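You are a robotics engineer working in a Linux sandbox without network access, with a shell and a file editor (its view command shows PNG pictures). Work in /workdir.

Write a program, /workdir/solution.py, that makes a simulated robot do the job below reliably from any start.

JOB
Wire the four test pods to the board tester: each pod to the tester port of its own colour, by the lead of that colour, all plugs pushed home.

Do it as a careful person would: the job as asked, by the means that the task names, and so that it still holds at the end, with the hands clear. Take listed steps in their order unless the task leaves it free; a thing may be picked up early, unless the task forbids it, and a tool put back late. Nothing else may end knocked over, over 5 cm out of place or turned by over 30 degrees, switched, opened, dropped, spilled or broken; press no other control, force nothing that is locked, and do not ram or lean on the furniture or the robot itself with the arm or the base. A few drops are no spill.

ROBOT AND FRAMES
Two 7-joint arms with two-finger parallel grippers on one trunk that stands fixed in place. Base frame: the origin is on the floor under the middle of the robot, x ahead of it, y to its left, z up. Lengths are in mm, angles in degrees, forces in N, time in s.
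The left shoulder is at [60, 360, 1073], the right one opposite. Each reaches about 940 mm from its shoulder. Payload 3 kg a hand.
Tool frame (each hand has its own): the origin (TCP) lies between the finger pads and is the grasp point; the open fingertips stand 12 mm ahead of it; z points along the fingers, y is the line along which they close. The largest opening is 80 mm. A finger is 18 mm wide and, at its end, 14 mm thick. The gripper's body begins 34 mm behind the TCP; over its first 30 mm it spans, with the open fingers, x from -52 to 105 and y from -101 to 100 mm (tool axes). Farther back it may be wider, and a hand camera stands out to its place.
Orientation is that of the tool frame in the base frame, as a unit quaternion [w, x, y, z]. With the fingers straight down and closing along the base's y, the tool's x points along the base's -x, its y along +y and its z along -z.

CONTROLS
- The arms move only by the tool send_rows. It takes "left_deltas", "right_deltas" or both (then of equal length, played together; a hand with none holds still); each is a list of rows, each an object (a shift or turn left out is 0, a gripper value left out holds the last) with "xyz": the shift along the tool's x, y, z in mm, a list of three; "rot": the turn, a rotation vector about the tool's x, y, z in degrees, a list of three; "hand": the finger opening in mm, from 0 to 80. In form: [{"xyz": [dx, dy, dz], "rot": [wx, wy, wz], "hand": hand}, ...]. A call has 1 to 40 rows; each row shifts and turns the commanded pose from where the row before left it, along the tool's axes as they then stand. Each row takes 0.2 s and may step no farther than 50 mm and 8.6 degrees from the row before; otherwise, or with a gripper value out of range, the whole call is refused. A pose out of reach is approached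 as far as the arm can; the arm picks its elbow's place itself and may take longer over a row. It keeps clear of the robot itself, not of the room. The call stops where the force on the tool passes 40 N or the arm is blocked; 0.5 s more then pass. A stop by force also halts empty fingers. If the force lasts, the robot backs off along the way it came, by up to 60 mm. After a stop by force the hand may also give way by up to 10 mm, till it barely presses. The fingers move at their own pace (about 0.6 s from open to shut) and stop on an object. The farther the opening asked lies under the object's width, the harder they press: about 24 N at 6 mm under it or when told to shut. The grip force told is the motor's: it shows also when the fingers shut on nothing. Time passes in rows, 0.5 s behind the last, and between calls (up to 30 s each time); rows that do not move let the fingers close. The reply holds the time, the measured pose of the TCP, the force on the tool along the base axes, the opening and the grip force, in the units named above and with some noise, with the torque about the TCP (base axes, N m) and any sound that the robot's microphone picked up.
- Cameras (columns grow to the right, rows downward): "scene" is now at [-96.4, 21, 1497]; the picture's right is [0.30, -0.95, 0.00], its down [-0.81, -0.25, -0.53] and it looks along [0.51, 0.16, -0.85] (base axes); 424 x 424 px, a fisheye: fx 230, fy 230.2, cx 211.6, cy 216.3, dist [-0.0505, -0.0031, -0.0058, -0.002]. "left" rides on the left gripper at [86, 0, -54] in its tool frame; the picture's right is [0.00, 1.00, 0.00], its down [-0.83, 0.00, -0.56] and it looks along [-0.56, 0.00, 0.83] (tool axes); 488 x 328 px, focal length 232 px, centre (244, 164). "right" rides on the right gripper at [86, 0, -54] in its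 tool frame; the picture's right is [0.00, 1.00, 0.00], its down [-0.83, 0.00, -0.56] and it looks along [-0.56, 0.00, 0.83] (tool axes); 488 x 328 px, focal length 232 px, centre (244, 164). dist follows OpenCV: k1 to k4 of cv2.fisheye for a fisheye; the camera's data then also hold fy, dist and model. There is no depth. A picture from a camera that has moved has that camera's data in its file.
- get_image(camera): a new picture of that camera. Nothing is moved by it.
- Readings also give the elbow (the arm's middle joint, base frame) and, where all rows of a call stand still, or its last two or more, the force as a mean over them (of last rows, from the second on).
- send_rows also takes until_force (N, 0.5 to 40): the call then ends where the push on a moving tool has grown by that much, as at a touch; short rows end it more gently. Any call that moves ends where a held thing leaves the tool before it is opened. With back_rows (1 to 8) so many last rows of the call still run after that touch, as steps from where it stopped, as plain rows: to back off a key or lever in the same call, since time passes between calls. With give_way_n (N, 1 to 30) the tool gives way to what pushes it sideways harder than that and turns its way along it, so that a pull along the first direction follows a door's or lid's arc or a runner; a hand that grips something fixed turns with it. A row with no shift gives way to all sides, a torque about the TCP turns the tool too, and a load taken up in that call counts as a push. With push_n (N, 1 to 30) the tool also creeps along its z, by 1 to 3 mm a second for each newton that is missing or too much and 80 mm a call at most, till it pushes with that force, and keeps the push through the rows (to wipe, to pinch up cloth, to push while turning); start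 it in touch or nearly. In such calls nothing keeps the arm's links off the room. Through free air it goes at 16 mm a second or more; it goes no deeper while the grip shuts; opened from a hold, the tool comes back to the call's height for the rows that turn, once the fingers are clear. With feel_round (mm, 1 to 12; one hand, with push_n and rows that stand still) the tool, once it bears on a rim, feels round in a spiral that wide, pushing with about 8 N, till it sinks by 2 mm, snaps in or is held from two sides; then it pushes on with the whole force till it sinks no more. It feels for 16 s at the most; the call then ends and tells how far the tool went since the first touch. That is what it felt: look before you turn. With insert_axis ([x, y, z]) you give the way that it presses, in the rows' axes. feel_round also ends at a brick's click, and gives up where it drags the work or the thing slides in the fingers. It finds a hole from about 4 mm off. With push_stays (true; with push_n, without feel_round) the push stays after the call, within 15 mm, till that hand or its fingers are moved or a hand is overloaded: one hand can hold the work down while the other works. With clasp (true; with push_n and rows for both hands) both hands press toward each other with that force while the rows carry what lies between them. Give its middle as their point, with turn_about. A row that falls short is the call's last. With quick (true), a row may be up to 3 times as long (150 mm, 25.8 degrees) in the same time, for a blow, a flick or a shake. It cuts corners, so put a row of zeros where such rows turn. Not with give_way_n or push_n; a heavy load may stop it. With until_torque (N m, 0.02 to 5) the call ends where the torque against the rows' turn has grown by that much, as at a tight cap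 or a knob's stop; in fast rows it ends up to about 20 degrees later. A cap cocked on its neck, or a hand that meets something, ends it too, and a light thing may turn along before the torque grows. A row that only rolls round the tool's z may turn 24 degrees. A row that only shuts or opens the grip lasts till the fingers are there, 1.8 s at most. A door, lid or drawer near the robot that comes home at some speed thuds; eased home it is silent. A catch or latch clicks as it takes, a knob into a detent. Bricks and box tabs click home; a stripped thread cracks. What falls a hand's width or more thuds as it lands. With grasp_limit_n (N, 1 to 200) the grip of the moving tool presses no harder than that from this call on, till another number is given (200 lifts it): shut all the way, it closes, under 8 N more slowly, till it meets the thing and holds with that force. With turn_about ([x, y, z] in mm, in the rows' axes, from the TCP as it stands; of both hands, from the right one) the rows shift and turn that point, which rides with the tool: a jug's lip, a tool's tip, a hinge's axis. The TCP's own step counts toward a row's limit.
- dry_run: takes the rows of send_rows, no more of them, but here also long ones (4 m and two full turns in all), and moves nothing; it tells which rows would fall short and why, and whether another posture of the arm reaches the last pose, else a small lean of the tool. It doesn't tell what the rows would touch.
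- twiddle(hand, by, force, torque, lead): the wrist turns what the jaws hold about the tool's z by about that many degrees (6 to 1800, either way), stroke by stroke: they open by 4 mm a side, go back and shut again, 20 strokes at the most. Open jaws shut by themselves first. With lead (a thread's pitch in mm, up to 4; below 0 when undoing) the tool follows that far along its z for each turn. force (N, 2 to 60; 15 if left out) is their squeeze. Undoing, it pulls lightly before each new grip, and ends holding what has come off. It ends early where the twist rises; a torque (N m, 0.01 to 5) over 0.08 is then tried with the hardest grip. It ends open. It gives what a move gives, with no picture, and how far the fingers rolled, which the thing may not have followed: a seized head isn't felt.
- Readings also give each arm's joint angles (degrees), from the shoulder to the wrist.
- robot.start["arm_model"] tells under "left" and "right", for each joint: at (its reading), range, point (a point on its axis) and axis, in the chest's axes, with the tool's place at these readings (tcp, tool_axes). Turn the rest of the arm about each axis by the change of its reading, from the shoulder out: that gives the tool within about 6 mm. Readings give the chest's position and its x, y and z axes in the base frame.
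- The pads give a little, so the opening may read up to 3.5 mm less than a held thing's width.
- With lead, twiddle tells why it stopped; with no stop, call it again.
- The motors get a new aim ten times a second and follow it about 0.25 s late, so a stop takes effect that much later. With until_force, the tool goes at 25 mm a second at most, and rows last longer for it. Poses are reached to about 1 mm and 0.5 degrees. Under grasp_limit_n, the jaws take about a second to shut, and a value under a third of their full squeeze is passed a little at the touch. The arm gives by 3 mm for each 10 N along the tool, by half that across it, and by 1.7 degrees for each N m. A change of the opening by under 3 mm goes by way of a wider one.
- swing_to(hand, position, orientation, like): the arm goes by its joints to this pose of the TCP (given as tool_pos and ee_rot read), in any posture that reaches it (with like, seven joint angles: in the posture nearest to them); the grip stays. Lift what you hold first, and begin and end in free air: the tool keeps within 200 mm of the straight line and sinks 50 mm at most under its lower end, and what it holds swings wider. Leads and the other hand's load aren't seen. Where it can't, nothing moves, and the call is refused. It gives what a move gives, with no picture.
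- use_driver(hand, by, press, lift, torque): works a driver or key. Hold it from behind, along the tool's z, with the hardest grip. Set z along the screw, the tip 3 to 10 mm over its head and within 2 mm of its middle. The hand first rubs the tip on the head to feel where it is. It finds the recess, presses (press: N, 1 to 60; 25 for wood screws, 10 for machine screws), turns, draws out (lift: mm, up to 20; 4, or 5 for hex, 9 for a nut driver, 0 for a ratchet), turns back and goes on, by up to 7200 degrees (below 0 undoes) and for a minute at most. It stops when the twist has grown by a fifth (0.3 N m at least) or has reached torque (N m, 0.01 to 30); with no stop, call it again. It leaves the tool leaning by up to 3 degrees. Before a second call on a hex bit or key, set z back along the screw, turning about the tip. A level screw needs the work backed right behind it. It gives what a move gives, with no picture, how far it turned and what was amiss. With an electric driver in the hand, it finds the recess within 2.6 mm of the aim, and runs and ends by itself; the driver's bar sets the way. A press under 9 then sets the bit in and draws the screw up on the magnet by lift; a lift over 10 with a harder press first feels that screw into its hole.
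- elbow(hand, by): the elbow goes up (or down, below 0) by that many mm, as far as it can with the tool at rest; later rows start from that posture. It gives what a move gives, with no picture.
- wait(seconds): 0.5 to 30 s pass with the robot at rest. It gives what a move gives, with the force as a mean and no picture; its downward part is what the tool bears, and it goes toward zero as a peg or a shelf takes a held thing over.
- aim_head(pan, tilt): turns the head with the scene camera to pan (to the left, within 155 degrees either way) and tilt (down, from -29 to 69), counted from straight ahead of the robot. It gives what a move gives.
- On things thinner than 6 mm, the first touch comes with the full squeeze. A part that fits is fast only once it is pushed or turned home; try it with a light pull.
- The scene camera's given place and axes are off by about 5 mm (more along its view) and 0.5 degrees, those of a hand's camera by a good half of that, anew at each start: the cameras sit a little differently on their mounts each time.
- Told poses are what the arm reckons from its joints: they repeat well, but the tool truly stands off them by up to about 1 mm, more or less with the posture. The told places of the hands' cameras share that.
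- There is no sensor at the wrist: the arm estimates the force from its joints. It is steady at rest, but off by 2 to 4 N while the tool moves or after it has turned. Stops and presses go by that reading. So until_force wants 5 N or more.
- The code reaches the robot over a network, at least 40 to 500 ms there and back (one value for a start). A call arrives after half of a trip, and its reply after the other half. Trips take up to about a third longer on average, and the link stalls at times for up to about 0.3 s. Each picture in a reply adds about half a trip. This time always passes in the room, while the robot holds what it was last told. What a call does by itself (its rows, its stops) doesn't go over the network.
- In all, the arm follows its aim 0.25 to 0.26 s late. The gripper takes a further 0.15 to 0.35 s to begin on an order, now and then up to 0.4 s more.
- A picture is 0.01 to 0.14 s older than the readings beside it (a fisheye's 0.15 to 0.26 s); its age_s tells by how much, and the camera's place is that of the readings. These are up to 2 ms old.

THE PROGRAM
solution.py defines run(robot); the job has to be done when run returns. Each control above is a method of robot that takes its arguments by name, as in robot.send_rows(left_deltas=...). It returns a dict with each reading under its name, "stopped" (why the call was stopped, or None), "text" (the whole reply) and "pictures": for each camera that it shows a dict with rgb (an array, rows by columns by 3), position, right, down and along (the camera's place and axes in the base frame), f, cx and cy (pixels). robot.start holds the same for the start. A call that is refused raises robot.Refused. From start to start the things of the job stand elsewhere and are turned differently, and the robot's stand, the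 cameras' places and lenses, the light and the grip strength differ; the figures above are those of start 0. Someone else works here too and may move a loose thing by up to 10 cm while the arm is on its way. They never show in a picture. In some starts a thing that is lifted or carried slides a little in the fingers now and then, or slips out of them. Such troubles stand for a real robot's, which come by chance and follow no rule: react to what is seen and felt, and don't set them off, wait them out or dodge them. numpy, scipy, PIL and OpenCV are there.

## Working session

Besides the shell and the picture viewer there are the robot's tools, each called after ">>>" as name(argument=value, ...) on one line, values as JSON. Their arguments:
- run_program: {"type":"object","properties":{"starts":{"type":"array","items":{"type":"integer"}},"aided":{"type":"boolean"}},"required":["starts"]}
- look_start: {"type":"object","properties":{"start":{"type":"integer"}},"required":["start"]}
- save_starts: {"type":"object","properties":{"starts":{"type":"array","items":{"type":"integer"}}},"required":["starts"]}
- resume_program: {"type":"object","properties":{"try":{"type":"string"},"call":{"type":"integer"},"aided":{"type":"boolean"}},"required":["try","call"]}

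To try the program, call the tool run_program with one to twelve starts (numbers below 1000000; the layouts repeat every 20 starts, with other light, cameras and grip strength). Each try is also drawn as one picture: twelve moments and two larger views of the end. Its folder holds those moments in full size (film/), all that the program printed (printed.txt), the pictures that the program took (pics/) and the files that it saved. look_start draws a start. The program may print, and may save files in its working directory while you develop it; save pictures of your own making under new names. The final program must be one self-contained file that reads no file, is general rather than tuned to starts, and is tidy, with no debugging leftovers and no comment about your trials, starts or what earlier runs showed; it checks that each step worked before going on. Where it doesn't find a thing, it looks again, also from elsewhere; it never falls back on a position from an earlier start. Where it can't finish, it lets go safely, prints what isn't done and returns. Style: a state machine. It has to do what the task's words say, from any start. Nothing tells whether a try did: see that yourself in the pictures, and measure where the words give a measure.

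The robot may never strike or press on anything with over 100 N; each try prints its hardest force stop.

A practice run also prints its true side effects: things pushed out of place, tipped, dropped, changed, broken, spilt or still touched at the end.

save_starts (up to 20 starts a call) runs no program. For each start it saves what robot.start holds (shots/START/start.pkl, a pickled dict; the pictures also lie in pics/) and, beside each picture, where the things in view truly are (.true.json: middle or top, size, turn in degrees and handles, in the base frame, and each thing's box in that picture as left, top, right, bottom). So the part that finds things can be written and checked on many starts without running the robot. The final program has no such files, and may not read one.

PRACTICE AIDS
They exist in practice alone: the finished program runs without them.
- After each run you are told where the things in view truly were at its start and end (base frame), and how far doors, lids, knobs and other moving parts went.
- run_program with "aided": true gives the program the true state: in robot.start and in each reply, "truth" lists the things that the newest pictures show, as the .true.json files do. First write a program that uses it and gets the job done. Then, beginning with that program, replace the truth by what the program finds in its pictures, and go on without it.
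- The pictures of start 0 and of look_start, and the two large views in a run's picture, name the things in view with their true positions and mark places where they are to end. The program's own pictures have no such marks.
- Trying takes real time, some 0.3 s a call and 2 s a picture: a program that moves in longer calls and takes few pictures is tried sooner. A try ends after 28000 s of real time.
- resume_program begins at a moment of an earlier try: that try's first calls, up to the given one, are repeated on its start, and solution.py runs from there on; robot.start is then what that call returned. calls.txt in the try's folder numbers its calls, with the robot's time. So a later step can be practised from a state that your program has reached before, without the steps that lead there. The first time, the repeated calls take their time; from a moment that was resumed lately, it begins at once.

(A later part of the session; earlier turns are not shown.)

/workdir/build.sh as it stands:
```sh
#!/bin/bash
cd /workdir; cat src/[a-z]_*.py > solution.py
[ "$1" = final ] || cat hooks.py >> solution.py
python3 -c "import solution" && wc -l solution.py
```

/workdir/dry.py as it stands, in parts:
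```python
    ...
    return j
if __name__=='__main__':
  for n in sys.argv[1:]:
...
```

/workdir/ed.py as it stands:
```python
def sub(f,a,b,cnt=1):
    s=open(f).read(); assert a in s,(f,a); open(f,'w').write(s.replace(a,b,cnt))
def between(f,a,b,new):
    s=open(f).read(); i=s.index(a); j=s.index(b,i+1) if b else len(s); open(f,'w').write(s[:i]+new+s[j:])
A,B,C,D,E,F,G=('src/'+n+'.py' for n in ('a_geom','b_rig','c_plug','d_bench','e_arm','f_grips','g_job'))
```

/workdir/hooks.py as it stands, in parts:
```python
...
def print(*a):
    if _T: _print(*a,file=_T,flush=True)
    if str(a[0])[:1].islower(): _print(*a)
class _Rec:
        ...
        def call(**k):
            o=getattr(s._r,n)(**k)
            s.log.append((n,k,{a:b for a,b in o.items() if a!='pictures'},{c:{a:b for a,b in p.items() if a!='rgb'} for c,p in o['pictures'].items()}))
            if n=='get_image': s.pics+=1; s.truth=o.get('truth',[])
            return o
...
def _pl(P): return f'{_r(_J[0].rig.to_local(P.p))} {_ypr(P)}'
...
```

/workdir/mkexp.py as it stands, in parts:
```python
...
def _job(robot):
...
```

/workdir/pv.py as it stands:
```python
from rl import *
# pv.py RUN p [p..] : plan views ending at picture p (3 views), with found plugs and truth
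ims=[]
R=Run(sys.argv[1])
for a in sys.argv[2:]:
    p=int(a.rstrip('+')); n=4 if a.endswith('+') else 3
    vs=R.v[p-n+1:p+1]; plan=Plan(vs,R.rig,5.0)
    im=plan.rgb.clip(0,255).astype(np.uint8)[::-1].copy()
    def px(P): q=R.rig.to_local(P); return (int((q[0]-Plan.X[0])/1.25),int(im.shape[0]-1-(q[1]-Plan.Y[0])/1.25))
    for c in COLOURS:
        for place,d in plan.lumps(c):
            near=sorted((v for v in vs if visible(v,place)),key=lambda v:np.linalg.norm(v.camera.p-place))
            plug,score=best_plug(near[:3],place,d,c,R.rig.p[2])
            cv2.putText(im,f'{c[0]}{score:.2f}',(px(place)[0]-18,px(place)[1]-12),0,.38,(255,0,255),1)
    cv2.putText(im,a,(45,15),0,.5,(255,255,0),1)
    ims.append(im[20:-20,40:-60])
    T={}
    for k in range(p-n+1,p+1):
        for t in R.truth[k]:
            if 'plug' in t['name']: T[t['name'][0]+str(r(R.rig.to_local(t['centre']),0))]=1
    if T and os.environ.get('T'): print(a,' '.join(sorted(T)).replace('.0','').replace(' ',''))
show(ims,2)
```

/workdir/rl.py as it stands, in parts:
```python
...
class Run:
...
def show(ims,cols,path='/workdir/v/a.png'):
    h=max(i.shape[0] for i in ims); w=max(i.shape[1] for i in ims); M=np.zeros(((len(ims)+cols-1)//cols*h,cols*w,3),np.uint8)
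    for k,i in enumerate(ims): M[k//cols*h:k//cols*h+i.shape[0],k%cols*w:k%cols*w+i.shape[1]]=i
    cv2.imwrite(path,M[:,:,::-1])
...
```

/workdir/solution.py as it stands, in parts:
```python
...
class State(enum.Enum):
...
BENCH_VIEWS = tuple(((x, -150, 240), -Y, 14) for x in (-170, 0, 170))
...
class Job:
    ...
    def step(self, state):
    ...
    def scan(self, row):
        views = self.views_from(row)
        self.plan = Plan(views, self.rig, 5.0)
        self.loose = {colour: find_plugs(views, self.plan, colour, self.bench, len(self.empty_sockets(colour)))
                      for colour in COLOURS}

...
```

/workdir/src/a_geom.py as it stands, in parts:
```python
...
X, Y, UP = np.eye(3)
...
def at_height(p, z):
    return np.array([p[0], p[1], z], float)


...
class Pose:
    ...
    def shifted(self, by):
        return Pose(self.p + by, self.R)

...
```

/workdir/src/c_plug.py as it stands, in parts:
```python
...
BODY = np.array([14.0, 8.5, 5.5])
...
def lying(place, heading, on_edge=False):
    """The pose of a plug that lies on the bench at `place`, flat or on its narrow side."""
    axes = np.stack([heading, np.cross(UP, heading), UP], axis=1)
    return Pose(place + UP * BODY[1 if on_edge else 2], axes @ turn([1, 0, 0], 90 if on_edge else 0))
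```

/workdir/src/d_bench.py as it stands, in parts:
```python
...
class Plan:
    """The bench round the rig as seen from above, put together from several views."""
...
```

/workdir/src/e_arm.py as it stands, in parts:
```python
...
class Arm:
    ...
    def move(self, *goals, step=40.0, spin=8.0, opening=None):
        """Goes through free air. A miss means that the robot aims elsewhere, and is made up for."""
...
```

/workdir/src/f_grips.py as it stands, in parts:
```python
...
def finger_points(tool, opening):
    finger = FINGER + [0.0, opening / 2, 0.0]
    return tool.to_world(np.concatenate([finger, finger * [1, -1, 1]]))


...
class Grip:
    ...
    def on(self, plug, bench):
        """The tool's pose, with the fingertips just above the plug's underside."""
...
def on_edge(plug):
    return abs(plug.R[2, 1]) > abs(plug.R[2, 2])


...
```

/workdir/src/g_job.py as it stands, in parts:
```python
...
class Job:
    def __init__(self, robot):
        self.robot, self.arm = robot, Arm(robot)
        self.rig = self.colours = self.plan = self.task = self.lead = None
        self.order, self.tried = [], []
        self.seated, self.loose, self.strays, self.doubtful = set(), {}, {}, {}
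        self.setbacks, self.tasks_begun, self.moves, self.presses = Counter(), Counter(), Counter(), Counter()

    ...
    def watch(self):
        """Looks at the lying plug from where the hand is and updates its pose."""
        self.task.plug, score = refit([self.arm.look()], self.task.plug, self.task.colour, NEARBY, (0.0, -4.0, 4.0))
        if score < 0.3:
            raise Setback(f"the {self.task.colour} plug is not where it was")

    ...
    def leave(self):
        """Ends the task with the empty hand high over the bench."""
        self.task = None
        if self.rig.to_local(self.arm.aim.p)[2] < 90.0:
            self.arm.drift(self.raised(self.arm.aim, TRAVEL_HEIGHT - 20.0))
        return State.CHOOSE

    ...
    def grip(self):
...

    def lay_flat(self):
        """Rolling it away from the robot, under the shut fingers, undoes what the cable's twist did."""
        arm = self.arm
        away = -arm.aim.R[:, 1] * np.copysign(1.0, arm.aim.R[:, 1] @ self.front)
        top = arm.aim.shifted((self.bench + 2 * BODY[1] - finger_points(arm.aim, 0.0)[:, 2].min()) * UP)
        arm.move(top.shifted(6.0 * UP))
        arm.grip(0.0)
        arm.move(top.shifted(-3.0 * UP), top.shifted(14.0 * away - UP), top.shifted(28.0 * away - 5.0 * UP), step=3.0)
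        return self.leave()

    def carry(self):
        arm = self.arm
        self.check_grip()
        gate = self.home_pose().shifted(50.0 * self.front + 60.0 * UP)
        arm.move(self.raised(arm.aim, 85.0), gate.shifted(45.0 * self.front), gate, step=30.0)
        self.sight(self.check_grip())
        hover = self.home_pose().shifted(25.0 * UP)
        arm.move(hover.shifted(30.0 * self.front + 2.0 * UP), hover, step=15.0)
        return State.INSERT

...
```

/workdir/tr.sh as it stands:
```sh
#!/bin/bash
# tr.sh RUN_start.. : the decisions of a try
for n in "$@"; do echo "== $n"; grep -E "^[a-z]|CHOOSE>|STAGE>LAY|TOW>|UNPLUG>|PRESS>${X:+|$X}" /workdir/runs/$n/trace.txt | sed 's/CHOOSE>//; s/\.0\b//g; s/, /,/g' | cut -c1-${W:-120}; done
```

View /workdir/v/a.png

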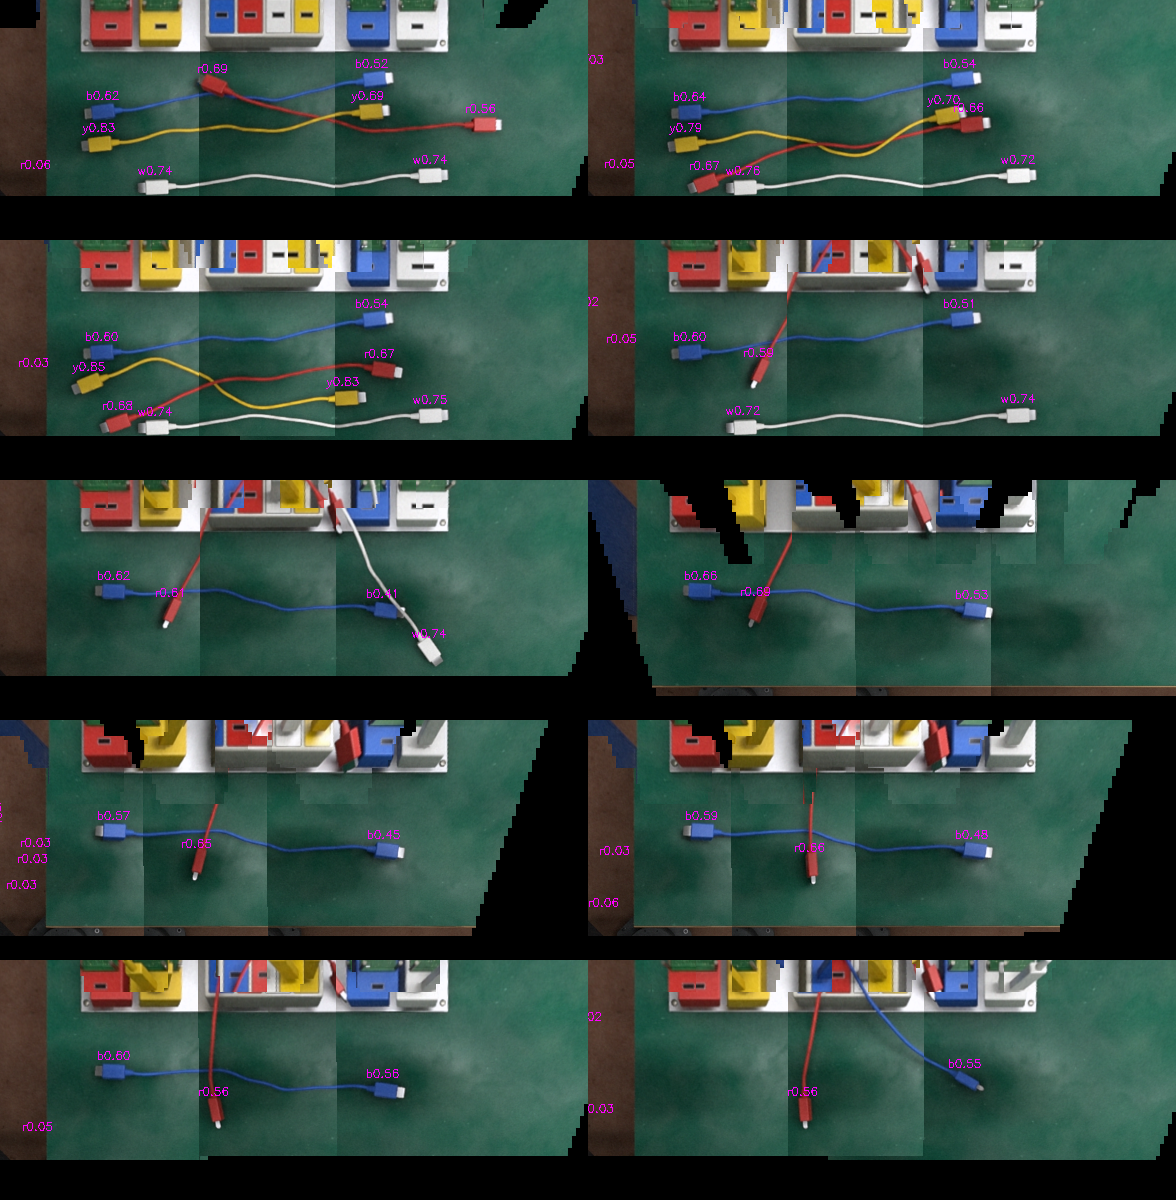

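```bash
cd /workdir; python3 pv.py 036_start105 14 18 22 26 38 45 63 71 79 90 106 113
```

```text
(no output)
```

View /workdir/v/a.png

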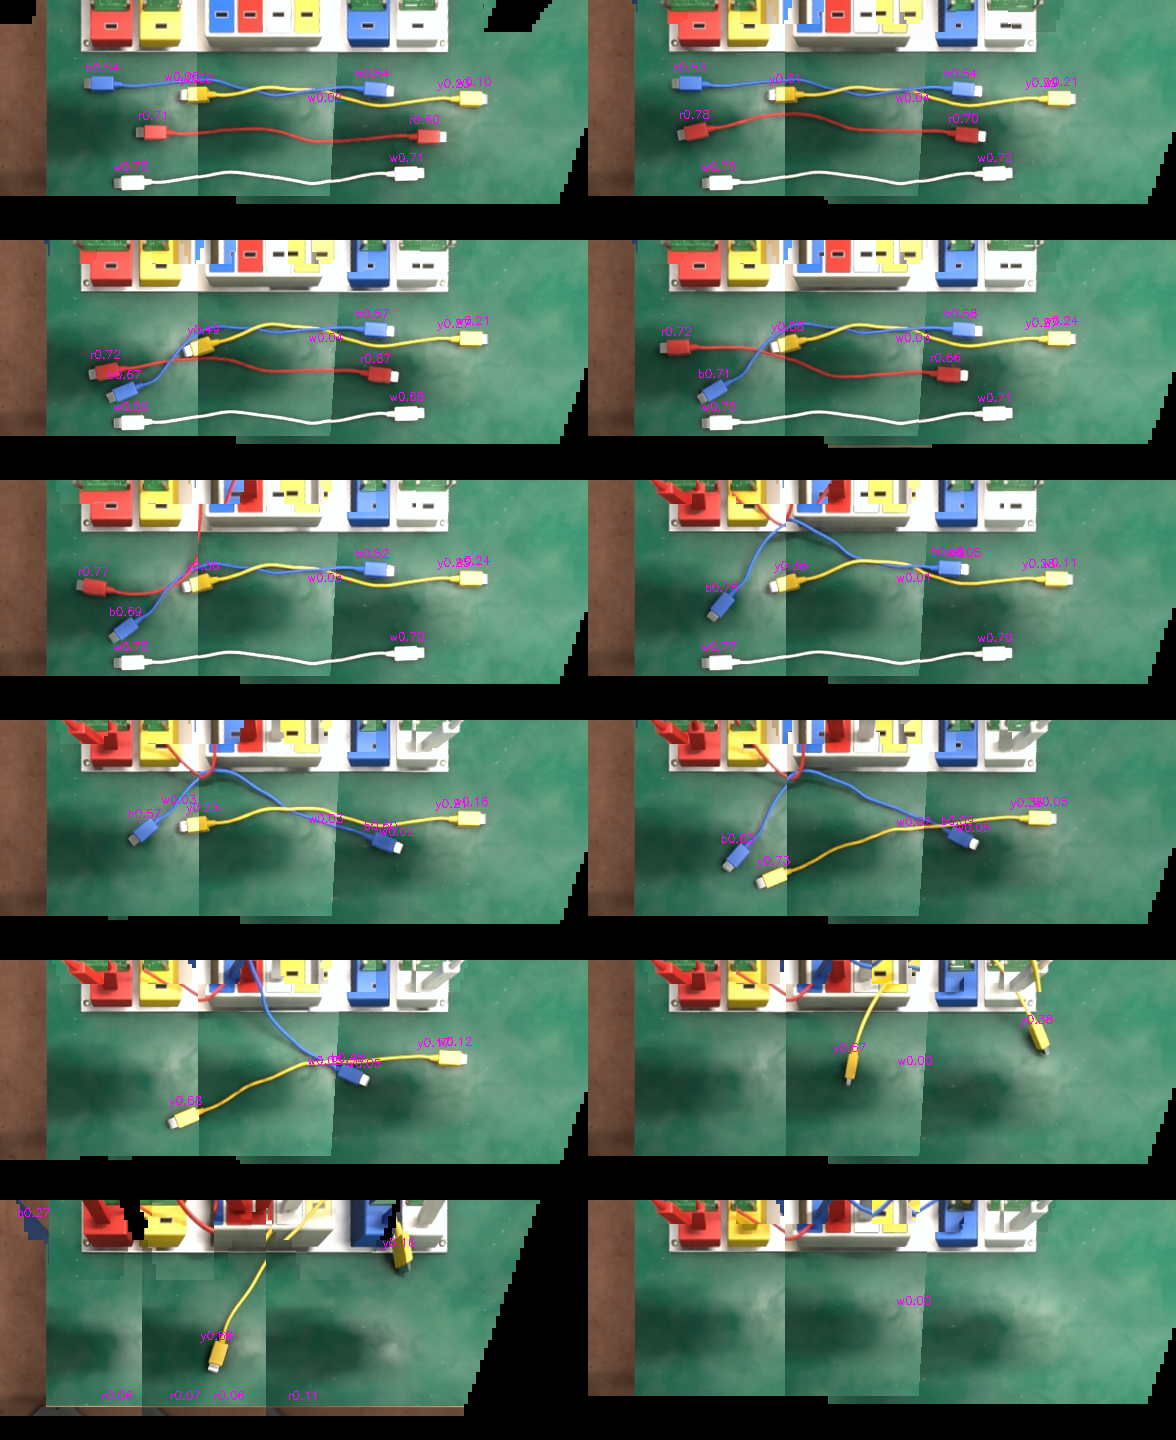

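```bash
cd /workdir; cat rl.py; ls shots | head -30; ls runs | grep -v "^0[0]" | tr '\n' ' '
```

```text
import time,sys,glob,pickle,json,os
import numpy as np,cv2
exec(''.join(open(f).read() for f in sorted(glob.glob('/workdir/src/[a-z]_*.py'))))
def r(v,n=1): return np.round(np.asarray(v,float),n).tolist()
class Run:
    def __init__(s,name):
        s.d=glob.glob('/workdir/runs/%s*/'%name)[0] if '_' not in name else '/workdir/runs/%s/'%name
        s.start,s.log=pickle.load(open(s.d+'log.pkl','rb'))
        fs=sorted((f for f in glob.glob(s.d+'pics/*.png') if '/000_' not in f),key=lambda f:int(f.split('/')[-1].split('_')[0]))
        cam=tool_pose(s.start,'right').inverse()@View(s.start['pictures']['right']).told
        s.v=[None];s.truth=[None];s.call=[None];w=80
        for i,(n,k,o,p) in enumerate(s.log):
            w=o.get('right_width',w)
            if n=='get_image':
                pic=dict(list(p.values())[0]); pic['rgb']=cv2.imread(fs[len(s.v)-1])[:,:,::-1]
                v=View(pic); v.tool=v.told@cam.inverse(); v.opening=w; s.v.append(v); s.truth.append(o.get('truth',[])); s.call.append(i+1)
        c=s.d+'cal.pkl'
        if os.path.exists(c): a=pickle.load(open(c,'rb'))
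        else:
            for k in range(1,5):
                rig=find_rig(s.v[k])
                if rig is not None: break
            vs=s.v[k+1:k+1+len(RIG_VIEWS)]; rig,mount,counts,spread=calibrate(vs,rig); names,g=read_colours(vs,rig)
            a=(rig.p,rig.R,mount.p,mount.R,names,g); pickle.dump(a,open(c,'wb'))
        s.rig,s.mount,s.names,s.g=Pose(*a[:2]),Pose(*a[2:4]),a[4],a[5]
        for v in s.v[1:]: v.correct(s.mount); v.rgb*=s.g
    def pl(s,P):
        R=s.rig.R.T@P.R; x=R[:,0]
        return f"{r(s.rig.to_local(P.p))} {r(np.degrees([np.arctan2(x[0],-x[1]),np.arcsin(x[2]),np.arctan2(R[2,1],R[2,2])]),0)}"
    def true(s,k,colour,near):
        c=[t for t in s.truth[k] if t['name']==colour+' plug']
        return min(c,key=lambda t:np.linalg.norm(np.array(t['centre'])-near)) if c else None
def overlay(view,plugs,centre=None,half=50,scale=5,gain=1.0):
    c=view.project(plugs[0].p if centre is None else centre).round().astype(int)
    M=np.array([[scale,0,-scale*(c[0]-half)+(scale-1)/2],[0,scale,-scale*(c[1]-half)+(scale-1)/2]],float)
    im=cv2.warpAffine((view.rgb*gain).clip(0,255).astype(np.uint8),M,(2*half*scale,)*2,flags=cv2.INTER_CUBIC)
    for P in plugs:
        pts,al,out,kinds=plug_edges(P.to_local(view.camera.p)); W=P.to_world(pts); vis=visible(view,W)
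        for q,k,ok in zip(view.project(W),kinds,vis):
            cv2.circle(im,tuple((M@[q[0],q[1],1]).round().astype(int).tolist()),2,[(255,0,255),(0,255,255),(255,128,0)][k] if ok else (90,90,90),-1)
    return im
def show(ims,cols,path='/workdir/v/a.png'):
    h=max(i.shape[0] for i in ims); w=max(i.shape[1] for i in ims); M=np.zeros(((len(ims)+cols-1)//cols*h,cols*w,3),np.uint8)
    for k,i in enumerate(ims): M[k//cols*h:k//cols*h+i.shape[0],k%cols*w:k%cols*w+i.shape[1]]=i
    cv2.imwrite(path,M[:,:,::-1])
def planimg(plan):
    m=plan.maps
    return np.hstack([plan.rgb.clip(0,255),255*np.stack([m['red']+m['yellow']+m['white'],m['yellow']+m['white'],m['blue']+m['white']],-1).clip(0,1)])[::-1].astype(np.uint8)
0
1
10
11
12
13
14
15
16
17
18
19
2
3
4
5
6
7
8
9
010_start10 010_start11 010_start12 010_start13 010_start14 010_start15 010_start16 010_start17 010_start18 010_start19 011_start0 012_start17 013_start17 014_start17 015_start17 016_start0 016_start17 016_start6 017_start0 018_start1 018_start2 018_start3 018_start4 018_start5 018_start7 019_start20 019_start21 019_start26 019_start37 019_start40 019_start46 020_start37 021_start37 022_start1 023_start1 024_start1 025_start1 026_start1 027_start1 028_start1 029_start1 030_start1 031_start2 032_start2 033_start1 034_start10 034_start13 034_start2 034_start4 035_start10 035_start13 035_start2 035_start3 036_start100 036_start105 036_start107 036_start108 036_start109 036_start110 036_start111 036_start112 
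```

```bash
cd /workdir
./build.sh; cat >> solution.py <<'EOF'
def _run(robot):
    job=Job(robot); job.step(State.SURVEY); job.scan(BENCH_VIEWS)
EOF
```

```text
1499 solution.py
```

>>> run_program(starts=[101,106,114,115,116,117,118,119], aided=true)

```text
start 101: the program ran to its end; ended at 42 s after 25 calls; force stops 0; side effects: none; picture: runs/037_start101/film.png
truly, at the start (base frame, mm): white lead middle [558.0, -59.0, 763.0]; white plug middle [424.0, 47.0, 765.0], turned -128.0 degrees; white plug middle [693.0, -164.0, 765.0], turned -128.0 degrees; red lead middle [500.0, 24.0, 763.0]; red plug middle [611.0, -106.0, 769.0], turned -142.0 degrees; yellow lead middle [582.0, 14.0, 763.0]; yellow plug middle [453.0, 126.0, 765.0], turned -131.0 degrees; yellow plug middle [711.0, -97.0, 765.0], turned -131.0 degrees; blue lead middle [500.0, 122.0, 763.0]; blue plug middle [627.0, 8.0, 765.0], turned -132.0 degrees; hand brush middle [686.0, 304.0, 799.0], turned 143.0 degrees; scorched mouse shell middle [905.0, -14.0, 774.0], turned 107.0 degrees
truly, at the end (base frame, mm): white lead middle [558.0, -59.0, 763.0]; white plug middle [424.0, 47.0, 765.0], turned -128.0 degrees; red lead middle [500.0, 24.0, 763.0]; red plug middle [389.0, 154.0, 765.0], turned -140.0 degrees; yellow lead middle [582.0, 14.0, 763.0]; yellow plug middle [453.0, 126.0, 765.0], turned -131.0 degrees; yellow plug middle [711.0, -97.0, 765.0], turned -131.0 degrees; blue lead middle [500.0, 122.0, 763.0]; blue plug middle [373.0, 236.0, 765.0], turned -132.0 degrees; blue plug middle [627.0, 8.0, 765.0], turned -132.0 degrees; hand brush middle [686.0, 304.0, 799.0], turned 143.0 degrees

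start 106: the program ran to its end; ended at 39 s after 25 calls; force stops 0; side effects: none; picture: runs/037_start106/film.png
truly, at the start (base frame, mm): white lead middle [421.0, -35.0, 763.0]; white plug middle [298.0, 83.0, 765.0], turned -134.0 degrees; white plug middle [544.0, -153.0, 765.0], turned -134.0 degrees; red lead middle [430.0, 28.0, 763.0]; red plug middle [304.0, 144.0, 765.0], turned -133.0 degrees; red plug middle [555.0, -87.0, 765.0], turned -133.0 degrees; yellow lead middle [511.0, 2.0, 763.0]; yellow plug middle [637.0, -113.0, 765.0], turned -132.0 degrees; blue lead middle [472.0, 101.0, 763.0]; blue plug middle [353.0, 223.0, 765.0], turned -136.0 degrees; blue plug middle [591.0, -21.0, 765.0], turned -136.0 degrees; hand brush middle [650.0, 269.0, 799.0], turned 143.0 degrees; scorched mouse shell middle [870.0, -50.0, 774.0], turned 107.0 degrees
truly, at the end (base frame, mm): white lead middle [421.0, -35.0, 763.0]; white plug middle [298.0, 83.0, 765.0], turned -134.0 degrees; red lead middle [430.0, 28.0, 763.0]; red plug middle [304.0, 144.0, 765.0], turned -133.0 degrees; red plug middle [555.0, -87.0, 765.0], turned -133.0 degrees; yellow lead middle [511.0, 2.0, 763.0]; yellow plug middle [385.0, 117.0, 765.0], turned -132.0 degrees; yellow plug middle [637.0, -113.0, 765.0], turned -132.0 degrees; blue lead middle [472.0, 101.0, 763.0]; blue plug middle [353.0, 223.0, 765.0], turned -136.0 degrees; blue plug middle [591.0, -21.0, 765.0], turned -136.0 degrees; hand brush middle [650.0, 269.0, 799.0], turned 143.0 degrees

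start 114: the program ran to its end; ended at 47 s after 25 calls; force stops 0; side effects: none; picture: runs/037_start114/film.png
truly, at the start (base frame, mm): white lead middle [568.0, -114.0, 763.0]; white plug middle [424.0, -29.0, 766.0], turned -111.0 degrees; white plug middle [699.0, -223.0, 765.0], turned -131.0 degrees; red lead middle [448.0, -3.0, 763.0]; red plug middle [563.0, -128.0, 765.0], turned -137.0 degrees; yellow lead middle [506.0, -3.0, 763.0]; yellow plug middle [624.0, -126.0, 765.0], turned -136.0 degrees; blue lead middle [570.0, -8.0, 763.0]; blue plug middle [447.0, 111.0, 765.0], turned -134.0 degrees; blue plug middle [692.0, -126.0, 765.0], turned -134.0 degrees; hand brush middle [686.0, 234.0, 799.0], turned 143.0 degrees; scorched mouse shell middle [905.0, -85.0, 774.0], turned 107.0 degrees
truly, at the end (base frame, mm): white lead middle [568.0, -114.0, 763.0]; white plug middle [424.0, -29.0, 766.0], turned -111.0 degrees; white plug middle [699.0, -223.0, 765.0], turned -131.0 degrees; red lead middle [448.0, -3.0, 763.0]; red plug middle [331.0, 120.0, 765.0], turned -135.0 degrees; red plug middle [563.0, -128.0, 765.0], turned -137.0 degrees; yellow lead middle [506.0, -3.0, 763.0]; yellow plug middle [388.0, 121.0, 765.0], turned -136.0 degrees; yellow plug middle [624.0, -126.0, 765.0], turned -136.0 degrees; blue lead middle [570.0, -8.0, 763.0]; blue plug middle [447.0, 111.0, 765.0], turned -134.0 degrees; blue plug middle [692.0, -126.0, 765.0], turned -134.0 degrees; hand brush middle [686.0, 234.0, 799.0], turned 143.0 degrees

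start 115: the program ran to its end; ended at 37 s after 25 calls; force stops 0; side effects: none; picture: runs/037_start115/film.png
truly, at the start (base frame, mm): white lead middle [563.0, 14.0, 763.0]; white plug middle [441.0, 132.0, 765.0], turned -135.0 degrees; white plug middle [688.0, -103.0, 765.0], turned -130.0 degrees; red lead middle [499.0, 62.0, 763.0]; red plug middle [636.0, -39.0, 766.0], turned -128.0 degrees; yellow lead middle [566.0, 99.0, 763.0]; yellow plug middle [449.0, 222.0, 765.0], turned -136.0 degrees; yellow plug middle [684.0, -24.0, 765.0], turned -136.0 degrees; blue lead middle [627.0, 97.0, 763.0]; blue plug middle [505.0, 217.0, 765.0], turned -134.0 degrees; blue plug middle [748.0, -22.0, 765.0], turned -134.0 degrees; hand brush middle [721.0, 340.0, 799.0], turned 143.0 degrees
truly, at the end (base frame, mm): white lead middle [563.0, 14.0, 763.0]; white plug middle [441.0, 132.0, 765.0], turned -135.0 degrees; white plug middle [688.0, -103.0, 765.0], turned -130.0 degrees; red lead middle [499.0, 62.0, 763.0]; red plug middle [369.0, 172.0, 765.0], turned -135.0 degrees; red plug middle [636.0, -39.0, 766.0], turned -128.0 degrees; yellow lead middle [566.0, 99.0, 763.0]; yellow plug middle [449.0, 222.0, 765.0], turned -136.0 degrees; yellow plug middle [684.0, -24.0, 765.0], turned -136.0 degrees; blue lead middle [627.0, 97.0, 763.0]; blue plug middle [505.0, 217.0, 765.0], turned -134.0 degrees; blue plug middle [748.0, -22.0, 765.0], turned -134.0 degrees; hand brush middle [721.0, 340.0, 799.0], turned 143.0 degrees

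start 116: the program ran to its end; ended at 39 s after 25 calls; force stops 0; side effects: none; picture: runs/037_start116/film.png
truly, at the start (base frame, mm): white lead middle [531.0, -96.0, 763.0]; white plug middle [399.0, 11.0, 765.0], turned -133.0 degrees; white plug middle [662.0, -205.0, 765.0], turned -129.0 degrees; red lead middle [477.0, -40.0, 764.0]; red plug middle [368.0, 90.0, 765.0], turned -133.0 degrees; red plug middle [580.0, -175.0, 765.0], turned -141.0 degrees; yellow lead middle [531.0, -11.0, 763.0]; yellow plug middle [410.0, 110.0, 765.0], turned -135.0 degrees; yellow plug middle [652.0, -131.0, 765.0], turned -135.0 degrees; blue lead middle [541.0, 26.0, 763.0]; blue plug middle [421.0, 147.0, 765.0], turned -135.0 degrees; blue plug middle [662.0, -94.0, 765.0], turned -135.0 degrees; hand brush middle [686.0, 234.0, 799.0], turned 143.0 degrees
truly, at the end (base frame, mm): white lead middle [531.0, -96.0, 763.0]; white plug middle [399.0, 11.0, 765.0], turned -133.0 degrees; red lead middle [477.0, -40.0, 764.0]; red plug middle [368.0, 90.0, 765.0], turned -133.0 degrees; yellow lead middle [531.0, -11.0, 763.0]; yellow plug middle [410.0, 110.0, 765.0], turned -135.0 degrees; yellow plug middle [652.0, -131.0, 765.0], turned -135.0 degrees; blue lead middle [541.0, 26.0, 763.0]; blue plug middle [421.0, 147.0, 765.0], turned -135.0 degrees; blue plug middle [662.0, -94.0, 765.0], turned -135.0 degrees; hand brush middle [686.0, 234.0, 799.0], turned 143.0 degrees

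start 117: the program ran to its end; ended at 39 s after 25 calls; force stops 0; side effects: none; picture: runs/037_start117/film.png
truly, at the start (base frame, mm): white lead middle [434.0, 25.0, 763.0]; white plug middle [554.0, -96.0, 765.0], turned -135.0 degrees; red lead middle [515.0, 14.0, 763.0]; red plug middle [389.0, 130.0, 765.0], turned -133.0 degrees; red plug middle [640.0, -101.0, 765.0], turned -133.0 degrees; yellow lead middle [531.0, 60.0, 763.0]; yellow plug middle [410.0, 181.0, 765.0], turned -135.0 degrees; yellow plug middle [652.0, -60.0, 765.0], turned -135.0 degrees; blue lead middle [538.0, 109.0, 763.0]; blue plug middle [419.0, 230.0, 765.0], turned -135.0 degrees; blue plug middle [658.0, -13.0, 765.0], turned -135.0 degrees; hand brush middle [686.0, 304.0, 799.0], turned 143.0 degrees; scorched mouse shell middle [905.0, -14.0, 774.0], turned 107.0 degrees
truly, at the end (base frame, mm): white lead middle [434.0, 25.0, 763.0]; white plug middle [314.0, 146.0, 765.0], turned -135.0 degrees; white plug middle [554.0, -96.0, 765.0], turned -135.0 degrees; red lead middle [515.0, 14.0, 763.0]; red plug middle [389.0, 130.0, 765.0], turned -133.0 degrees; red plug middle [640.0, -101.0, 765.0], turned -133.0 degrees; yellow lead middle [531.0, 60.0, 763.0]; yellow plug middle [410.0, 181.0, 765.0], turned -135.0 degrees; yellow plug middle [652.0, -60.0, 765.0], turned -135.0 degrees; blue lead middle [538.0, 109.0, 763.0]; blue plug middle [419.0, 230.0, 765.0], turned -135.0 degrees; blue plug middle [658.0, -13.0, 765.0], turned -135.0 degrees; hand brush middle [686.0, 304.0, 799.0], turned 143.0 degrees

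start 118: the program ran to its end; ended at 44 s after 25 calls; force stops 0; side effects: none; picture: runs/037_start118/film.png
truly, at the start (base frame, mm): white lead middle [524.0, 15.0, 763.0]; white plug middle [401.0, 133.0, 765.0], turned -134.0 degrees; white plug middle [647.0, -103.0, 765.0], turned -134.0 degrees; red lead middle [524.0, 79.0, 763.0]; red plug middle [402.0, 198.0, 765.0], turned -134.0 degrees; red plug middle [646.0, -39.0, 765.0], turned -134.0 degrees; yellow lead middle [566.0, 95.0, 763.0]; yellow plug middle [446.0, 216.0, 765.0], turned -135.0 degrees; yellow plug middle [687.0, -25.0, 765.0], turned -135.0 degrees; blue lead middle [554.0, 168.0, 763.0]; blue plug middle [433.0, 288.0, 765.0], turned -135.0 degrees; blue plug middle [676.0, 49.0, 765.0], turned -135.0 degrees; hand brush middle [721.0, 340.0, 799.0], turned 143.0 degrees
truly, at the end (base frame, mm): white lead middle [524.0, 15.0, 763.0]; white plug middle [401.0, 133.0, 765.0], turned -134.0 degrees; red lead middle [524.0, 79.0, 763.0]; red plug middle [402.0, 198.0, 765.0], turned -134.0 degrees; red plug middle [646.0, -39.0, 765.0], turned -134.0 degrees; yellow lead middle [566.0, 95.0, 763.0]; yellow plug middle [446.0, 216.0, 765.0], turned -135.0 degrees; yellow plug middle [687.0, -25.0, 765.0], turned -135.0 degrees; blue lead middle [554.0, 168.0, 763.0]; blue plug middle [433.0, 288.0, 765.0], turned -135.0 degrees; blue plug middle [676.0, 49.0, 765.0], turned -135.0 degrees; hand brush middle [721.0, 340.0, 799.0], turned 143.0 degrees

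start 119: the program ran to its end; ended at 41 s after 25 calls; force stops 0; side effects: none; picture: runs/037_start119/film.png
truly, at the start (base frame, mm): white lead middle [495.0, -103.0, 763.0]; white plug middle [620.0, -218.0, 765.0], turned -132.0 degrees; red lead middle [465.0, 23.0, 763.0]; red plug middle [569.0, -113.0, 765.0], turned -143.0 degrees; yellow lead middle [559.0, -29.0, 763.0]; yellow plug middle [456.0, 107.0, 769.0], turned -146.0 degrees; yellow plug middle [675.0, -154.0, 765.0], turned -134.0 degrees; blue lead middle [548.0, 29.0, 763.0]; blue plug middle [427.0, 150.0, 766.0], turned -133.0 degrees; blue plug middle [669.0, -92.0, 765.0], turned -135.0 degrees; hand brush middle [686.0, 234.0, 799.0], turned 143.0 degrees
truly, at the end (base frame, mm): white lead middle [495.0, -103.0, 763.0]; white plug middle [369.0, 12.0, 765.0], turned -132.0 degrees; red lead middle [465.0, 23.0, 763.0]; red plug middle [361.0, 158.0, 765.0], turned -143.0 degrees; red plug middle [569.0, -113.0, 765.0], turned -143.0 degrees; yellow lead middle [559.0, -29.0, 763.0]; yellow plug middle [456.0, 107.0, 769.0], turned -146.0 degrees; yellow plug middle [675.0, -154.0, 765.0], turned -134.0 degrees; blue lead middle [548.0, 29.0, 763.0]; blue plug middle [427.0, 150.0, 766.0], turned -133.0 degrees; blue plug middle [669.0, -92.0, 765.0], turned -135.0 degrees; hand brush middle [686.0, 234.0, 799.0], turned 143.0 degrees
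```

```bash
cd /workdir; ./build.sh; cat > first.py <<'EOF'
from rl import *
NAMES='036_start100 037_start101 035_start2 035_start3 034_start4 036_start105 037_start106 036_start107 036_start108 036_start109 036_start110 036_start111 036_start112 035_start13 037_start114 037_start115 037_start116 037_start117 037_start118 037_start119'.split()
def first(n):
    R=Run(n); p=int([l for l in open(R.d+'trace.txt') if l.startswith('SURVEY')][0].split()[2][1:])+3
    return R,p
if __name__=='__main__':
    ims=[]
    for n in NAMES:
        R,p=first(n); plan=Plan(R.v[p-2:p+1],R.rig,2.5)
        im=plan.rgb.clip(0,255).astype(np.uint8)[::-1][62:-55,90:-130].copy()
        cv2.putText(im,str(int(n.split('start')[1])%20),(3,15),0,.5,(255,255,0),1); ims.append(im)
    show(ims,3)
EOF
python3 first.py
```

```text
1499 solution.py
```

View /workdir/v/a.png

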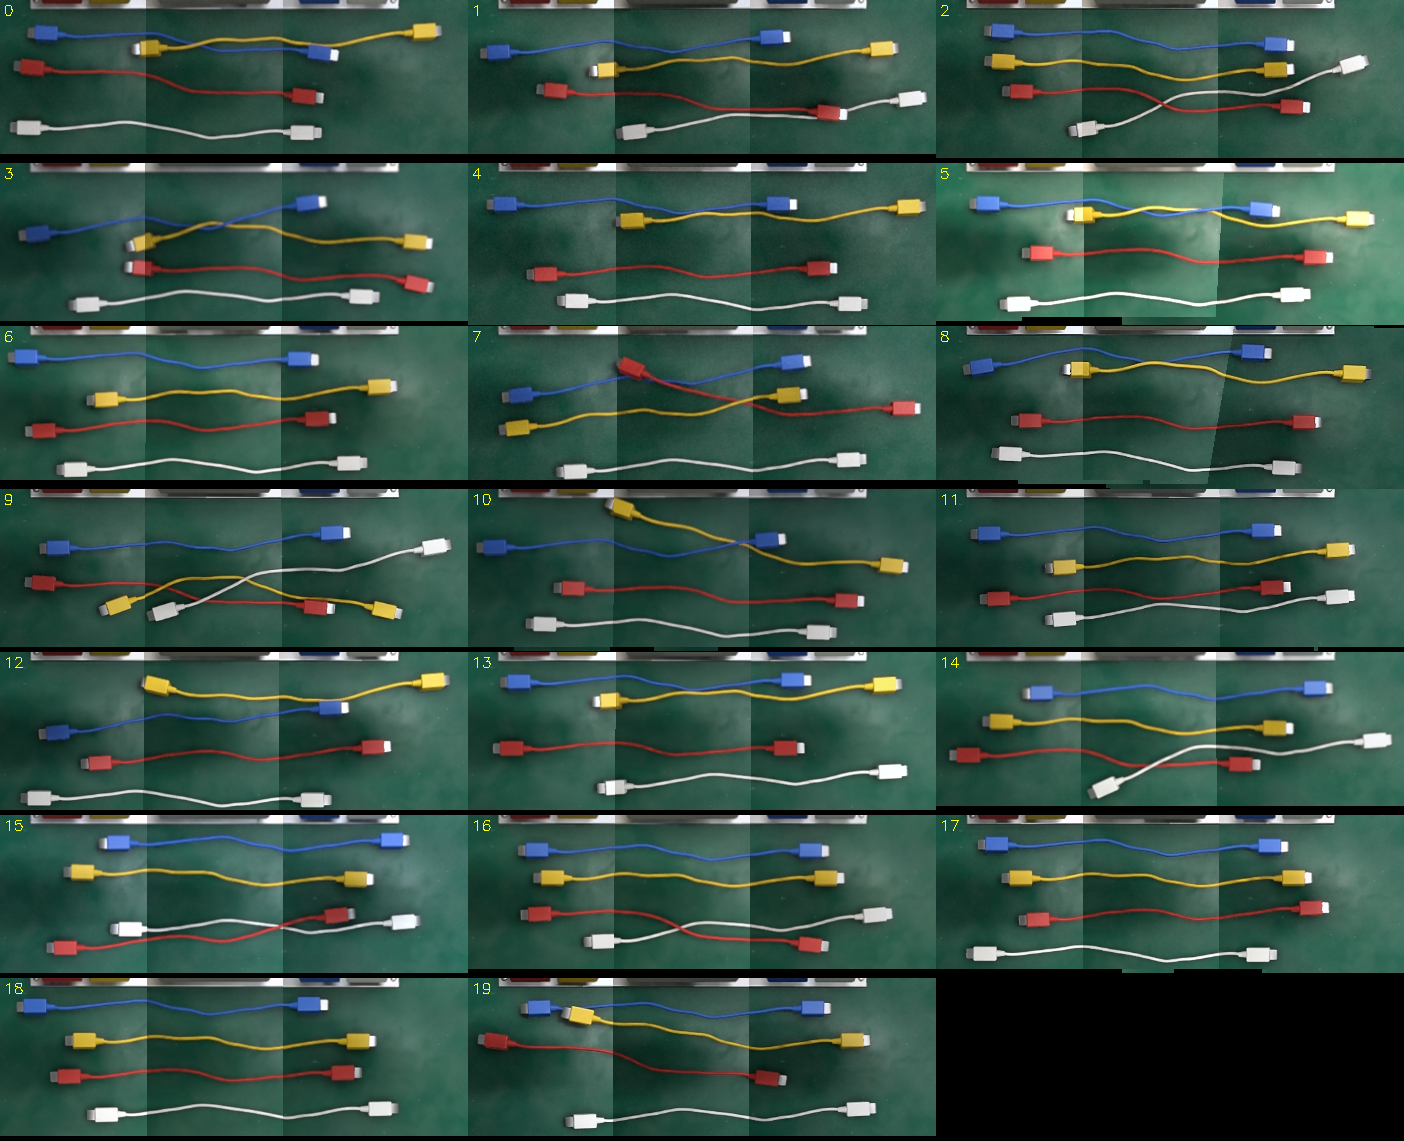

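```bash
cd /workdir; cat mkexp.py; python3 - <<'EOF'
from rl import *
R=Run('036_start107'); print(R.call[127],R.call[116],R.call[64],R.call[131])
EOF
sed -n '/#445/,/#465/p' runs/036_start107/trace.txt | cut -c1-150
```

```text
import sys,glob,numpy as np
from rl import *
R=Run(sys.argv[1]); A=lambda v:f'np.array({np.asarray(v).tolist()})'
cam=tool_pose(R.start,'right').inverse()@View(R.start['pictures']['right']).told
src=''.join(open(f).read() for f in sorted(glob.glob('src/[a-z]_*.py')))+open('hooks.py').read()
src+=f'''
def _job(robot):
    if 'right' not in robot.start['pictures']:
        robot.start=dict(robot.start,pictures=robot.get_image(camera='right')['pictures'])
    if 'right_tool_pos' not in robot.start:
        robot.start=dict(robot.send_rows(right_deltas=[{{}}]),pictures=robot.start['pictures'])
    j=Job(robot); _J[0]=j
    j.rig=Pose({A(R.rig.p)},{A(R.rig.R)}); j.colours={R.names!r}
    j.arm.mount=Pose({A(R.mount.p)},{A(R.mount.R)}); j.arm.gains={A(R.g)}.astype(np.float32); j.arm.camera=Pose({A(cam.p)},{A(cam.R)})
    return j
def _seated(j,look=True):
    if look: j.arm.look()
    o={{}}
    for x in j.robot.truth:
        if 'plug' in x['name']:
            q=j.rig.to_local(x['centre']); d=np.linalg.norm(SOCKETS[:,:2]-q[:2],axis=1)
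            if d.min()<8: o[int(d.argmin())]=f"{{_r(q-SOCKETS[d.argmin()]-[0,0,14.5])}}/{{x['tilt']}}"
    return ' '.join(f'{{k}}:{{o[k]}}' for k in sorted(o))
'''+open(sys.argv[2]).read()+'\n_run=exp\n'
open('solution.py','w').write(src)
444 404 216 464
CHOOSE>GRIP #445 p127 t633 blue 6 [143.9, -107.3, 7.3] [60.0, 0.0, 92.0] (15, 0) 
   loose {'red': [[-58.0, -142.0]], 'blue': [[144.0, -107.0]]}
   watch p128 [0.59] [143.0, -106.8, 8.0] [60.0, 0.0, 92.0] err[-0.1, 0.1, -1.2] tilt 90
   #449 ['until_force'] at [143.0, -106.3, 18.8] off [0.7, -0.3, -0.3] F [-0.0, 0.0, -0.0] w 25.2  
GRIP>STAGE #450 p128 t642 
   #453 ['until_force'] at [139.7, -135.7, 18.7] off [-0.1, -0.2, -1.2] F [-1.0, -0.0, 0.0] w 10.2  
STAGE>LAY_FLAT #454 p128 t646 blue None [140.0, -136.0, 5.5] [60.0, 0.0, 0.0] (15, 0.0) 
LAY_FLAT>CHOOSE #458 p128 t654 
CHOOSE>GRIP #465 p131 t661 blue 6 [134.9, -137.4, 7.4] [45.0, -3.0, 89.0] (30, 0) 
```

```bash
cd /workdir; cat > e.py <<'EOF'
from ed import *
between(G,'    def lay_flat(self):','    def carry(self):','''    def lay_flat(self):
        """One edge of the shut fingers bears on the plug and draws it over. Rolling it away from
        the robot mostly undoes the cable's twist; if it stands up again, the other way is tried."""
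        task, arm = self.task, self.arm
        task.plug = lying(at_height(task.plug.p, self.bench), task.plug.R[:, 0], on_edge=True)
        arm.move(arm.aim.shifted(25.0 * UP))
        self.watch()
        if on_edge(task.plug):
            tool = task.grip.on(task.plug, self.bench)
            way = tool.R[:, 1] * np.copysign(1.0, tool.R[:, 1] @ self.front) * -(-1) ** self.rolls[task.colour]
            top = tool.shifted(15.0 * way + (self.bench + 2 * BODY[1] - finger_points(tool, 0.0)[:, 2].min()) * UP)
            self.rolls[task.colour] += 1
            arm.grip(0.0)
            arm.move(top.shifted(8.0 * UP), step=10.0)
            arm.move(top.shifted(-2.0 * UP), top.shifted(7.0 * way - 2.0 * UP), top.shifted(18.0 * way - 6.0 * UP), step=2.0)
        return self.leave()

''')
sub(G,'''        self.setbacks, self.tasks_begun, self.moves, self.presses = Counter(), Counter(), Counter(), Counter()''',
'''        self.setbacks, self.tasks_begun, self.moves, self.rolls, self.presses = (Counter() for _ in range(5))''')
EOF
python3 e.py; cat > e5.py <<'EOF'
def exp(robot):
    j=_job(robot); j.seated={1,5,4,7,2}; j.order=['blue','red']
    for k in range(4):
        j.order=['blue','red'] if k<2 else ['red','blue']
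        st=j.step(State.CHOOSE)
        if not on_edge(j.task.plug):
            print('flat',j.task.colour); j.task=None
            continue
        while st is not State.CHOOSE:
            st=j.step(st)
    j.scan(BENCH_VIEWS); print('end',{c:[_pl(p) for p in v] for c,v in j.loose.items()})
EOF
python3 mkexp.py 036_start107 e5.py
```

```text
(no output)
```

>>> resume_program(try="036_start107", call=444, aided=true)

```text
start 107: the program ran to its end; ended at 775 s after 110 calls; force stops 0; side effects: none; picture: runs/038_start107/film.png
truly, at the start (base frame, mm): white lead middle [484.0, -97.0, 763.0]; white plug middle [359.0, 18.0, 765.0], turned -133.0 degrees; white plug middle [610.0, -212.0, 765.0], turned -133.0 degrees; red lead middle [587.0, -90.0, 763.0]; red plug middle [499.0, 55.0, 768.0], turned -158.0 degrees; red plug middle [702.0, -215.0, 765.0], turned -135.0 degrees; yellow lead middle [481.0, 0.0, 763.0]; yellow plug middle [347.0, 106.0, 765.0], turned -128.0 degrees; yellow plug middle [614.0, -105.0, 766.0], turned -130.0 degrees; blue lead middle [512.0, 26.0, 763.0]; blue plug middle [378.0, 131.0, 765.0], turned -128.0 degrees; blue plug middle [645.0, -80.0, 765.0], turned -128.0 degrees; hand brush middle [686.0, 234.0, 799.0], turned 143.0 degrees; scorched mouse shell middle [905.0, -85.0, 774.0], turned 107.0 degrees
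truly, at the end (base frame, mm): white lead middle [682.0, 2.0, 878.0]; white plug middle [605.0, 52.0, 803.0], turned -45.0 degrees; white plug middle [723.0, -77.0, 797.0], turned 135.0 degrees; red lead middle [581.0, 67.0, 795.0]; red plug middle [447.0, 4.0, 770.0], turned -130.0 degrees; red plug middle [662.0, -2.0, 776.0], turned -106.0 degrees; yellow lead middle [590.0, 119.0, 827.0]; yellow plug middle [628.0, 29.0, 803.0], turned 136.0 degrees; blue lead middle [583.0, 22.0, 797.0]; blue plug middle [560.0, 98.0, 803.0], turned -45.0 degrees; blue plug middle [580.0, -136.0, 768.0], turned -177.0 degrees; scorched mouse shell middle [905.0, -85.0, 774.0], turned 107.0 degrees; hand brush middle [686.0, 234.0, 799.0], turned 143.0 degrees
end {'red': ['[-61.8, -137.9, 8.8] [5.0, -6.0, 90.0]'], 'yellow': [], 'blue': ['[130.8, -141.9, 7.1] [46.0, 0.0, 90.0]'], 'white': []}
```

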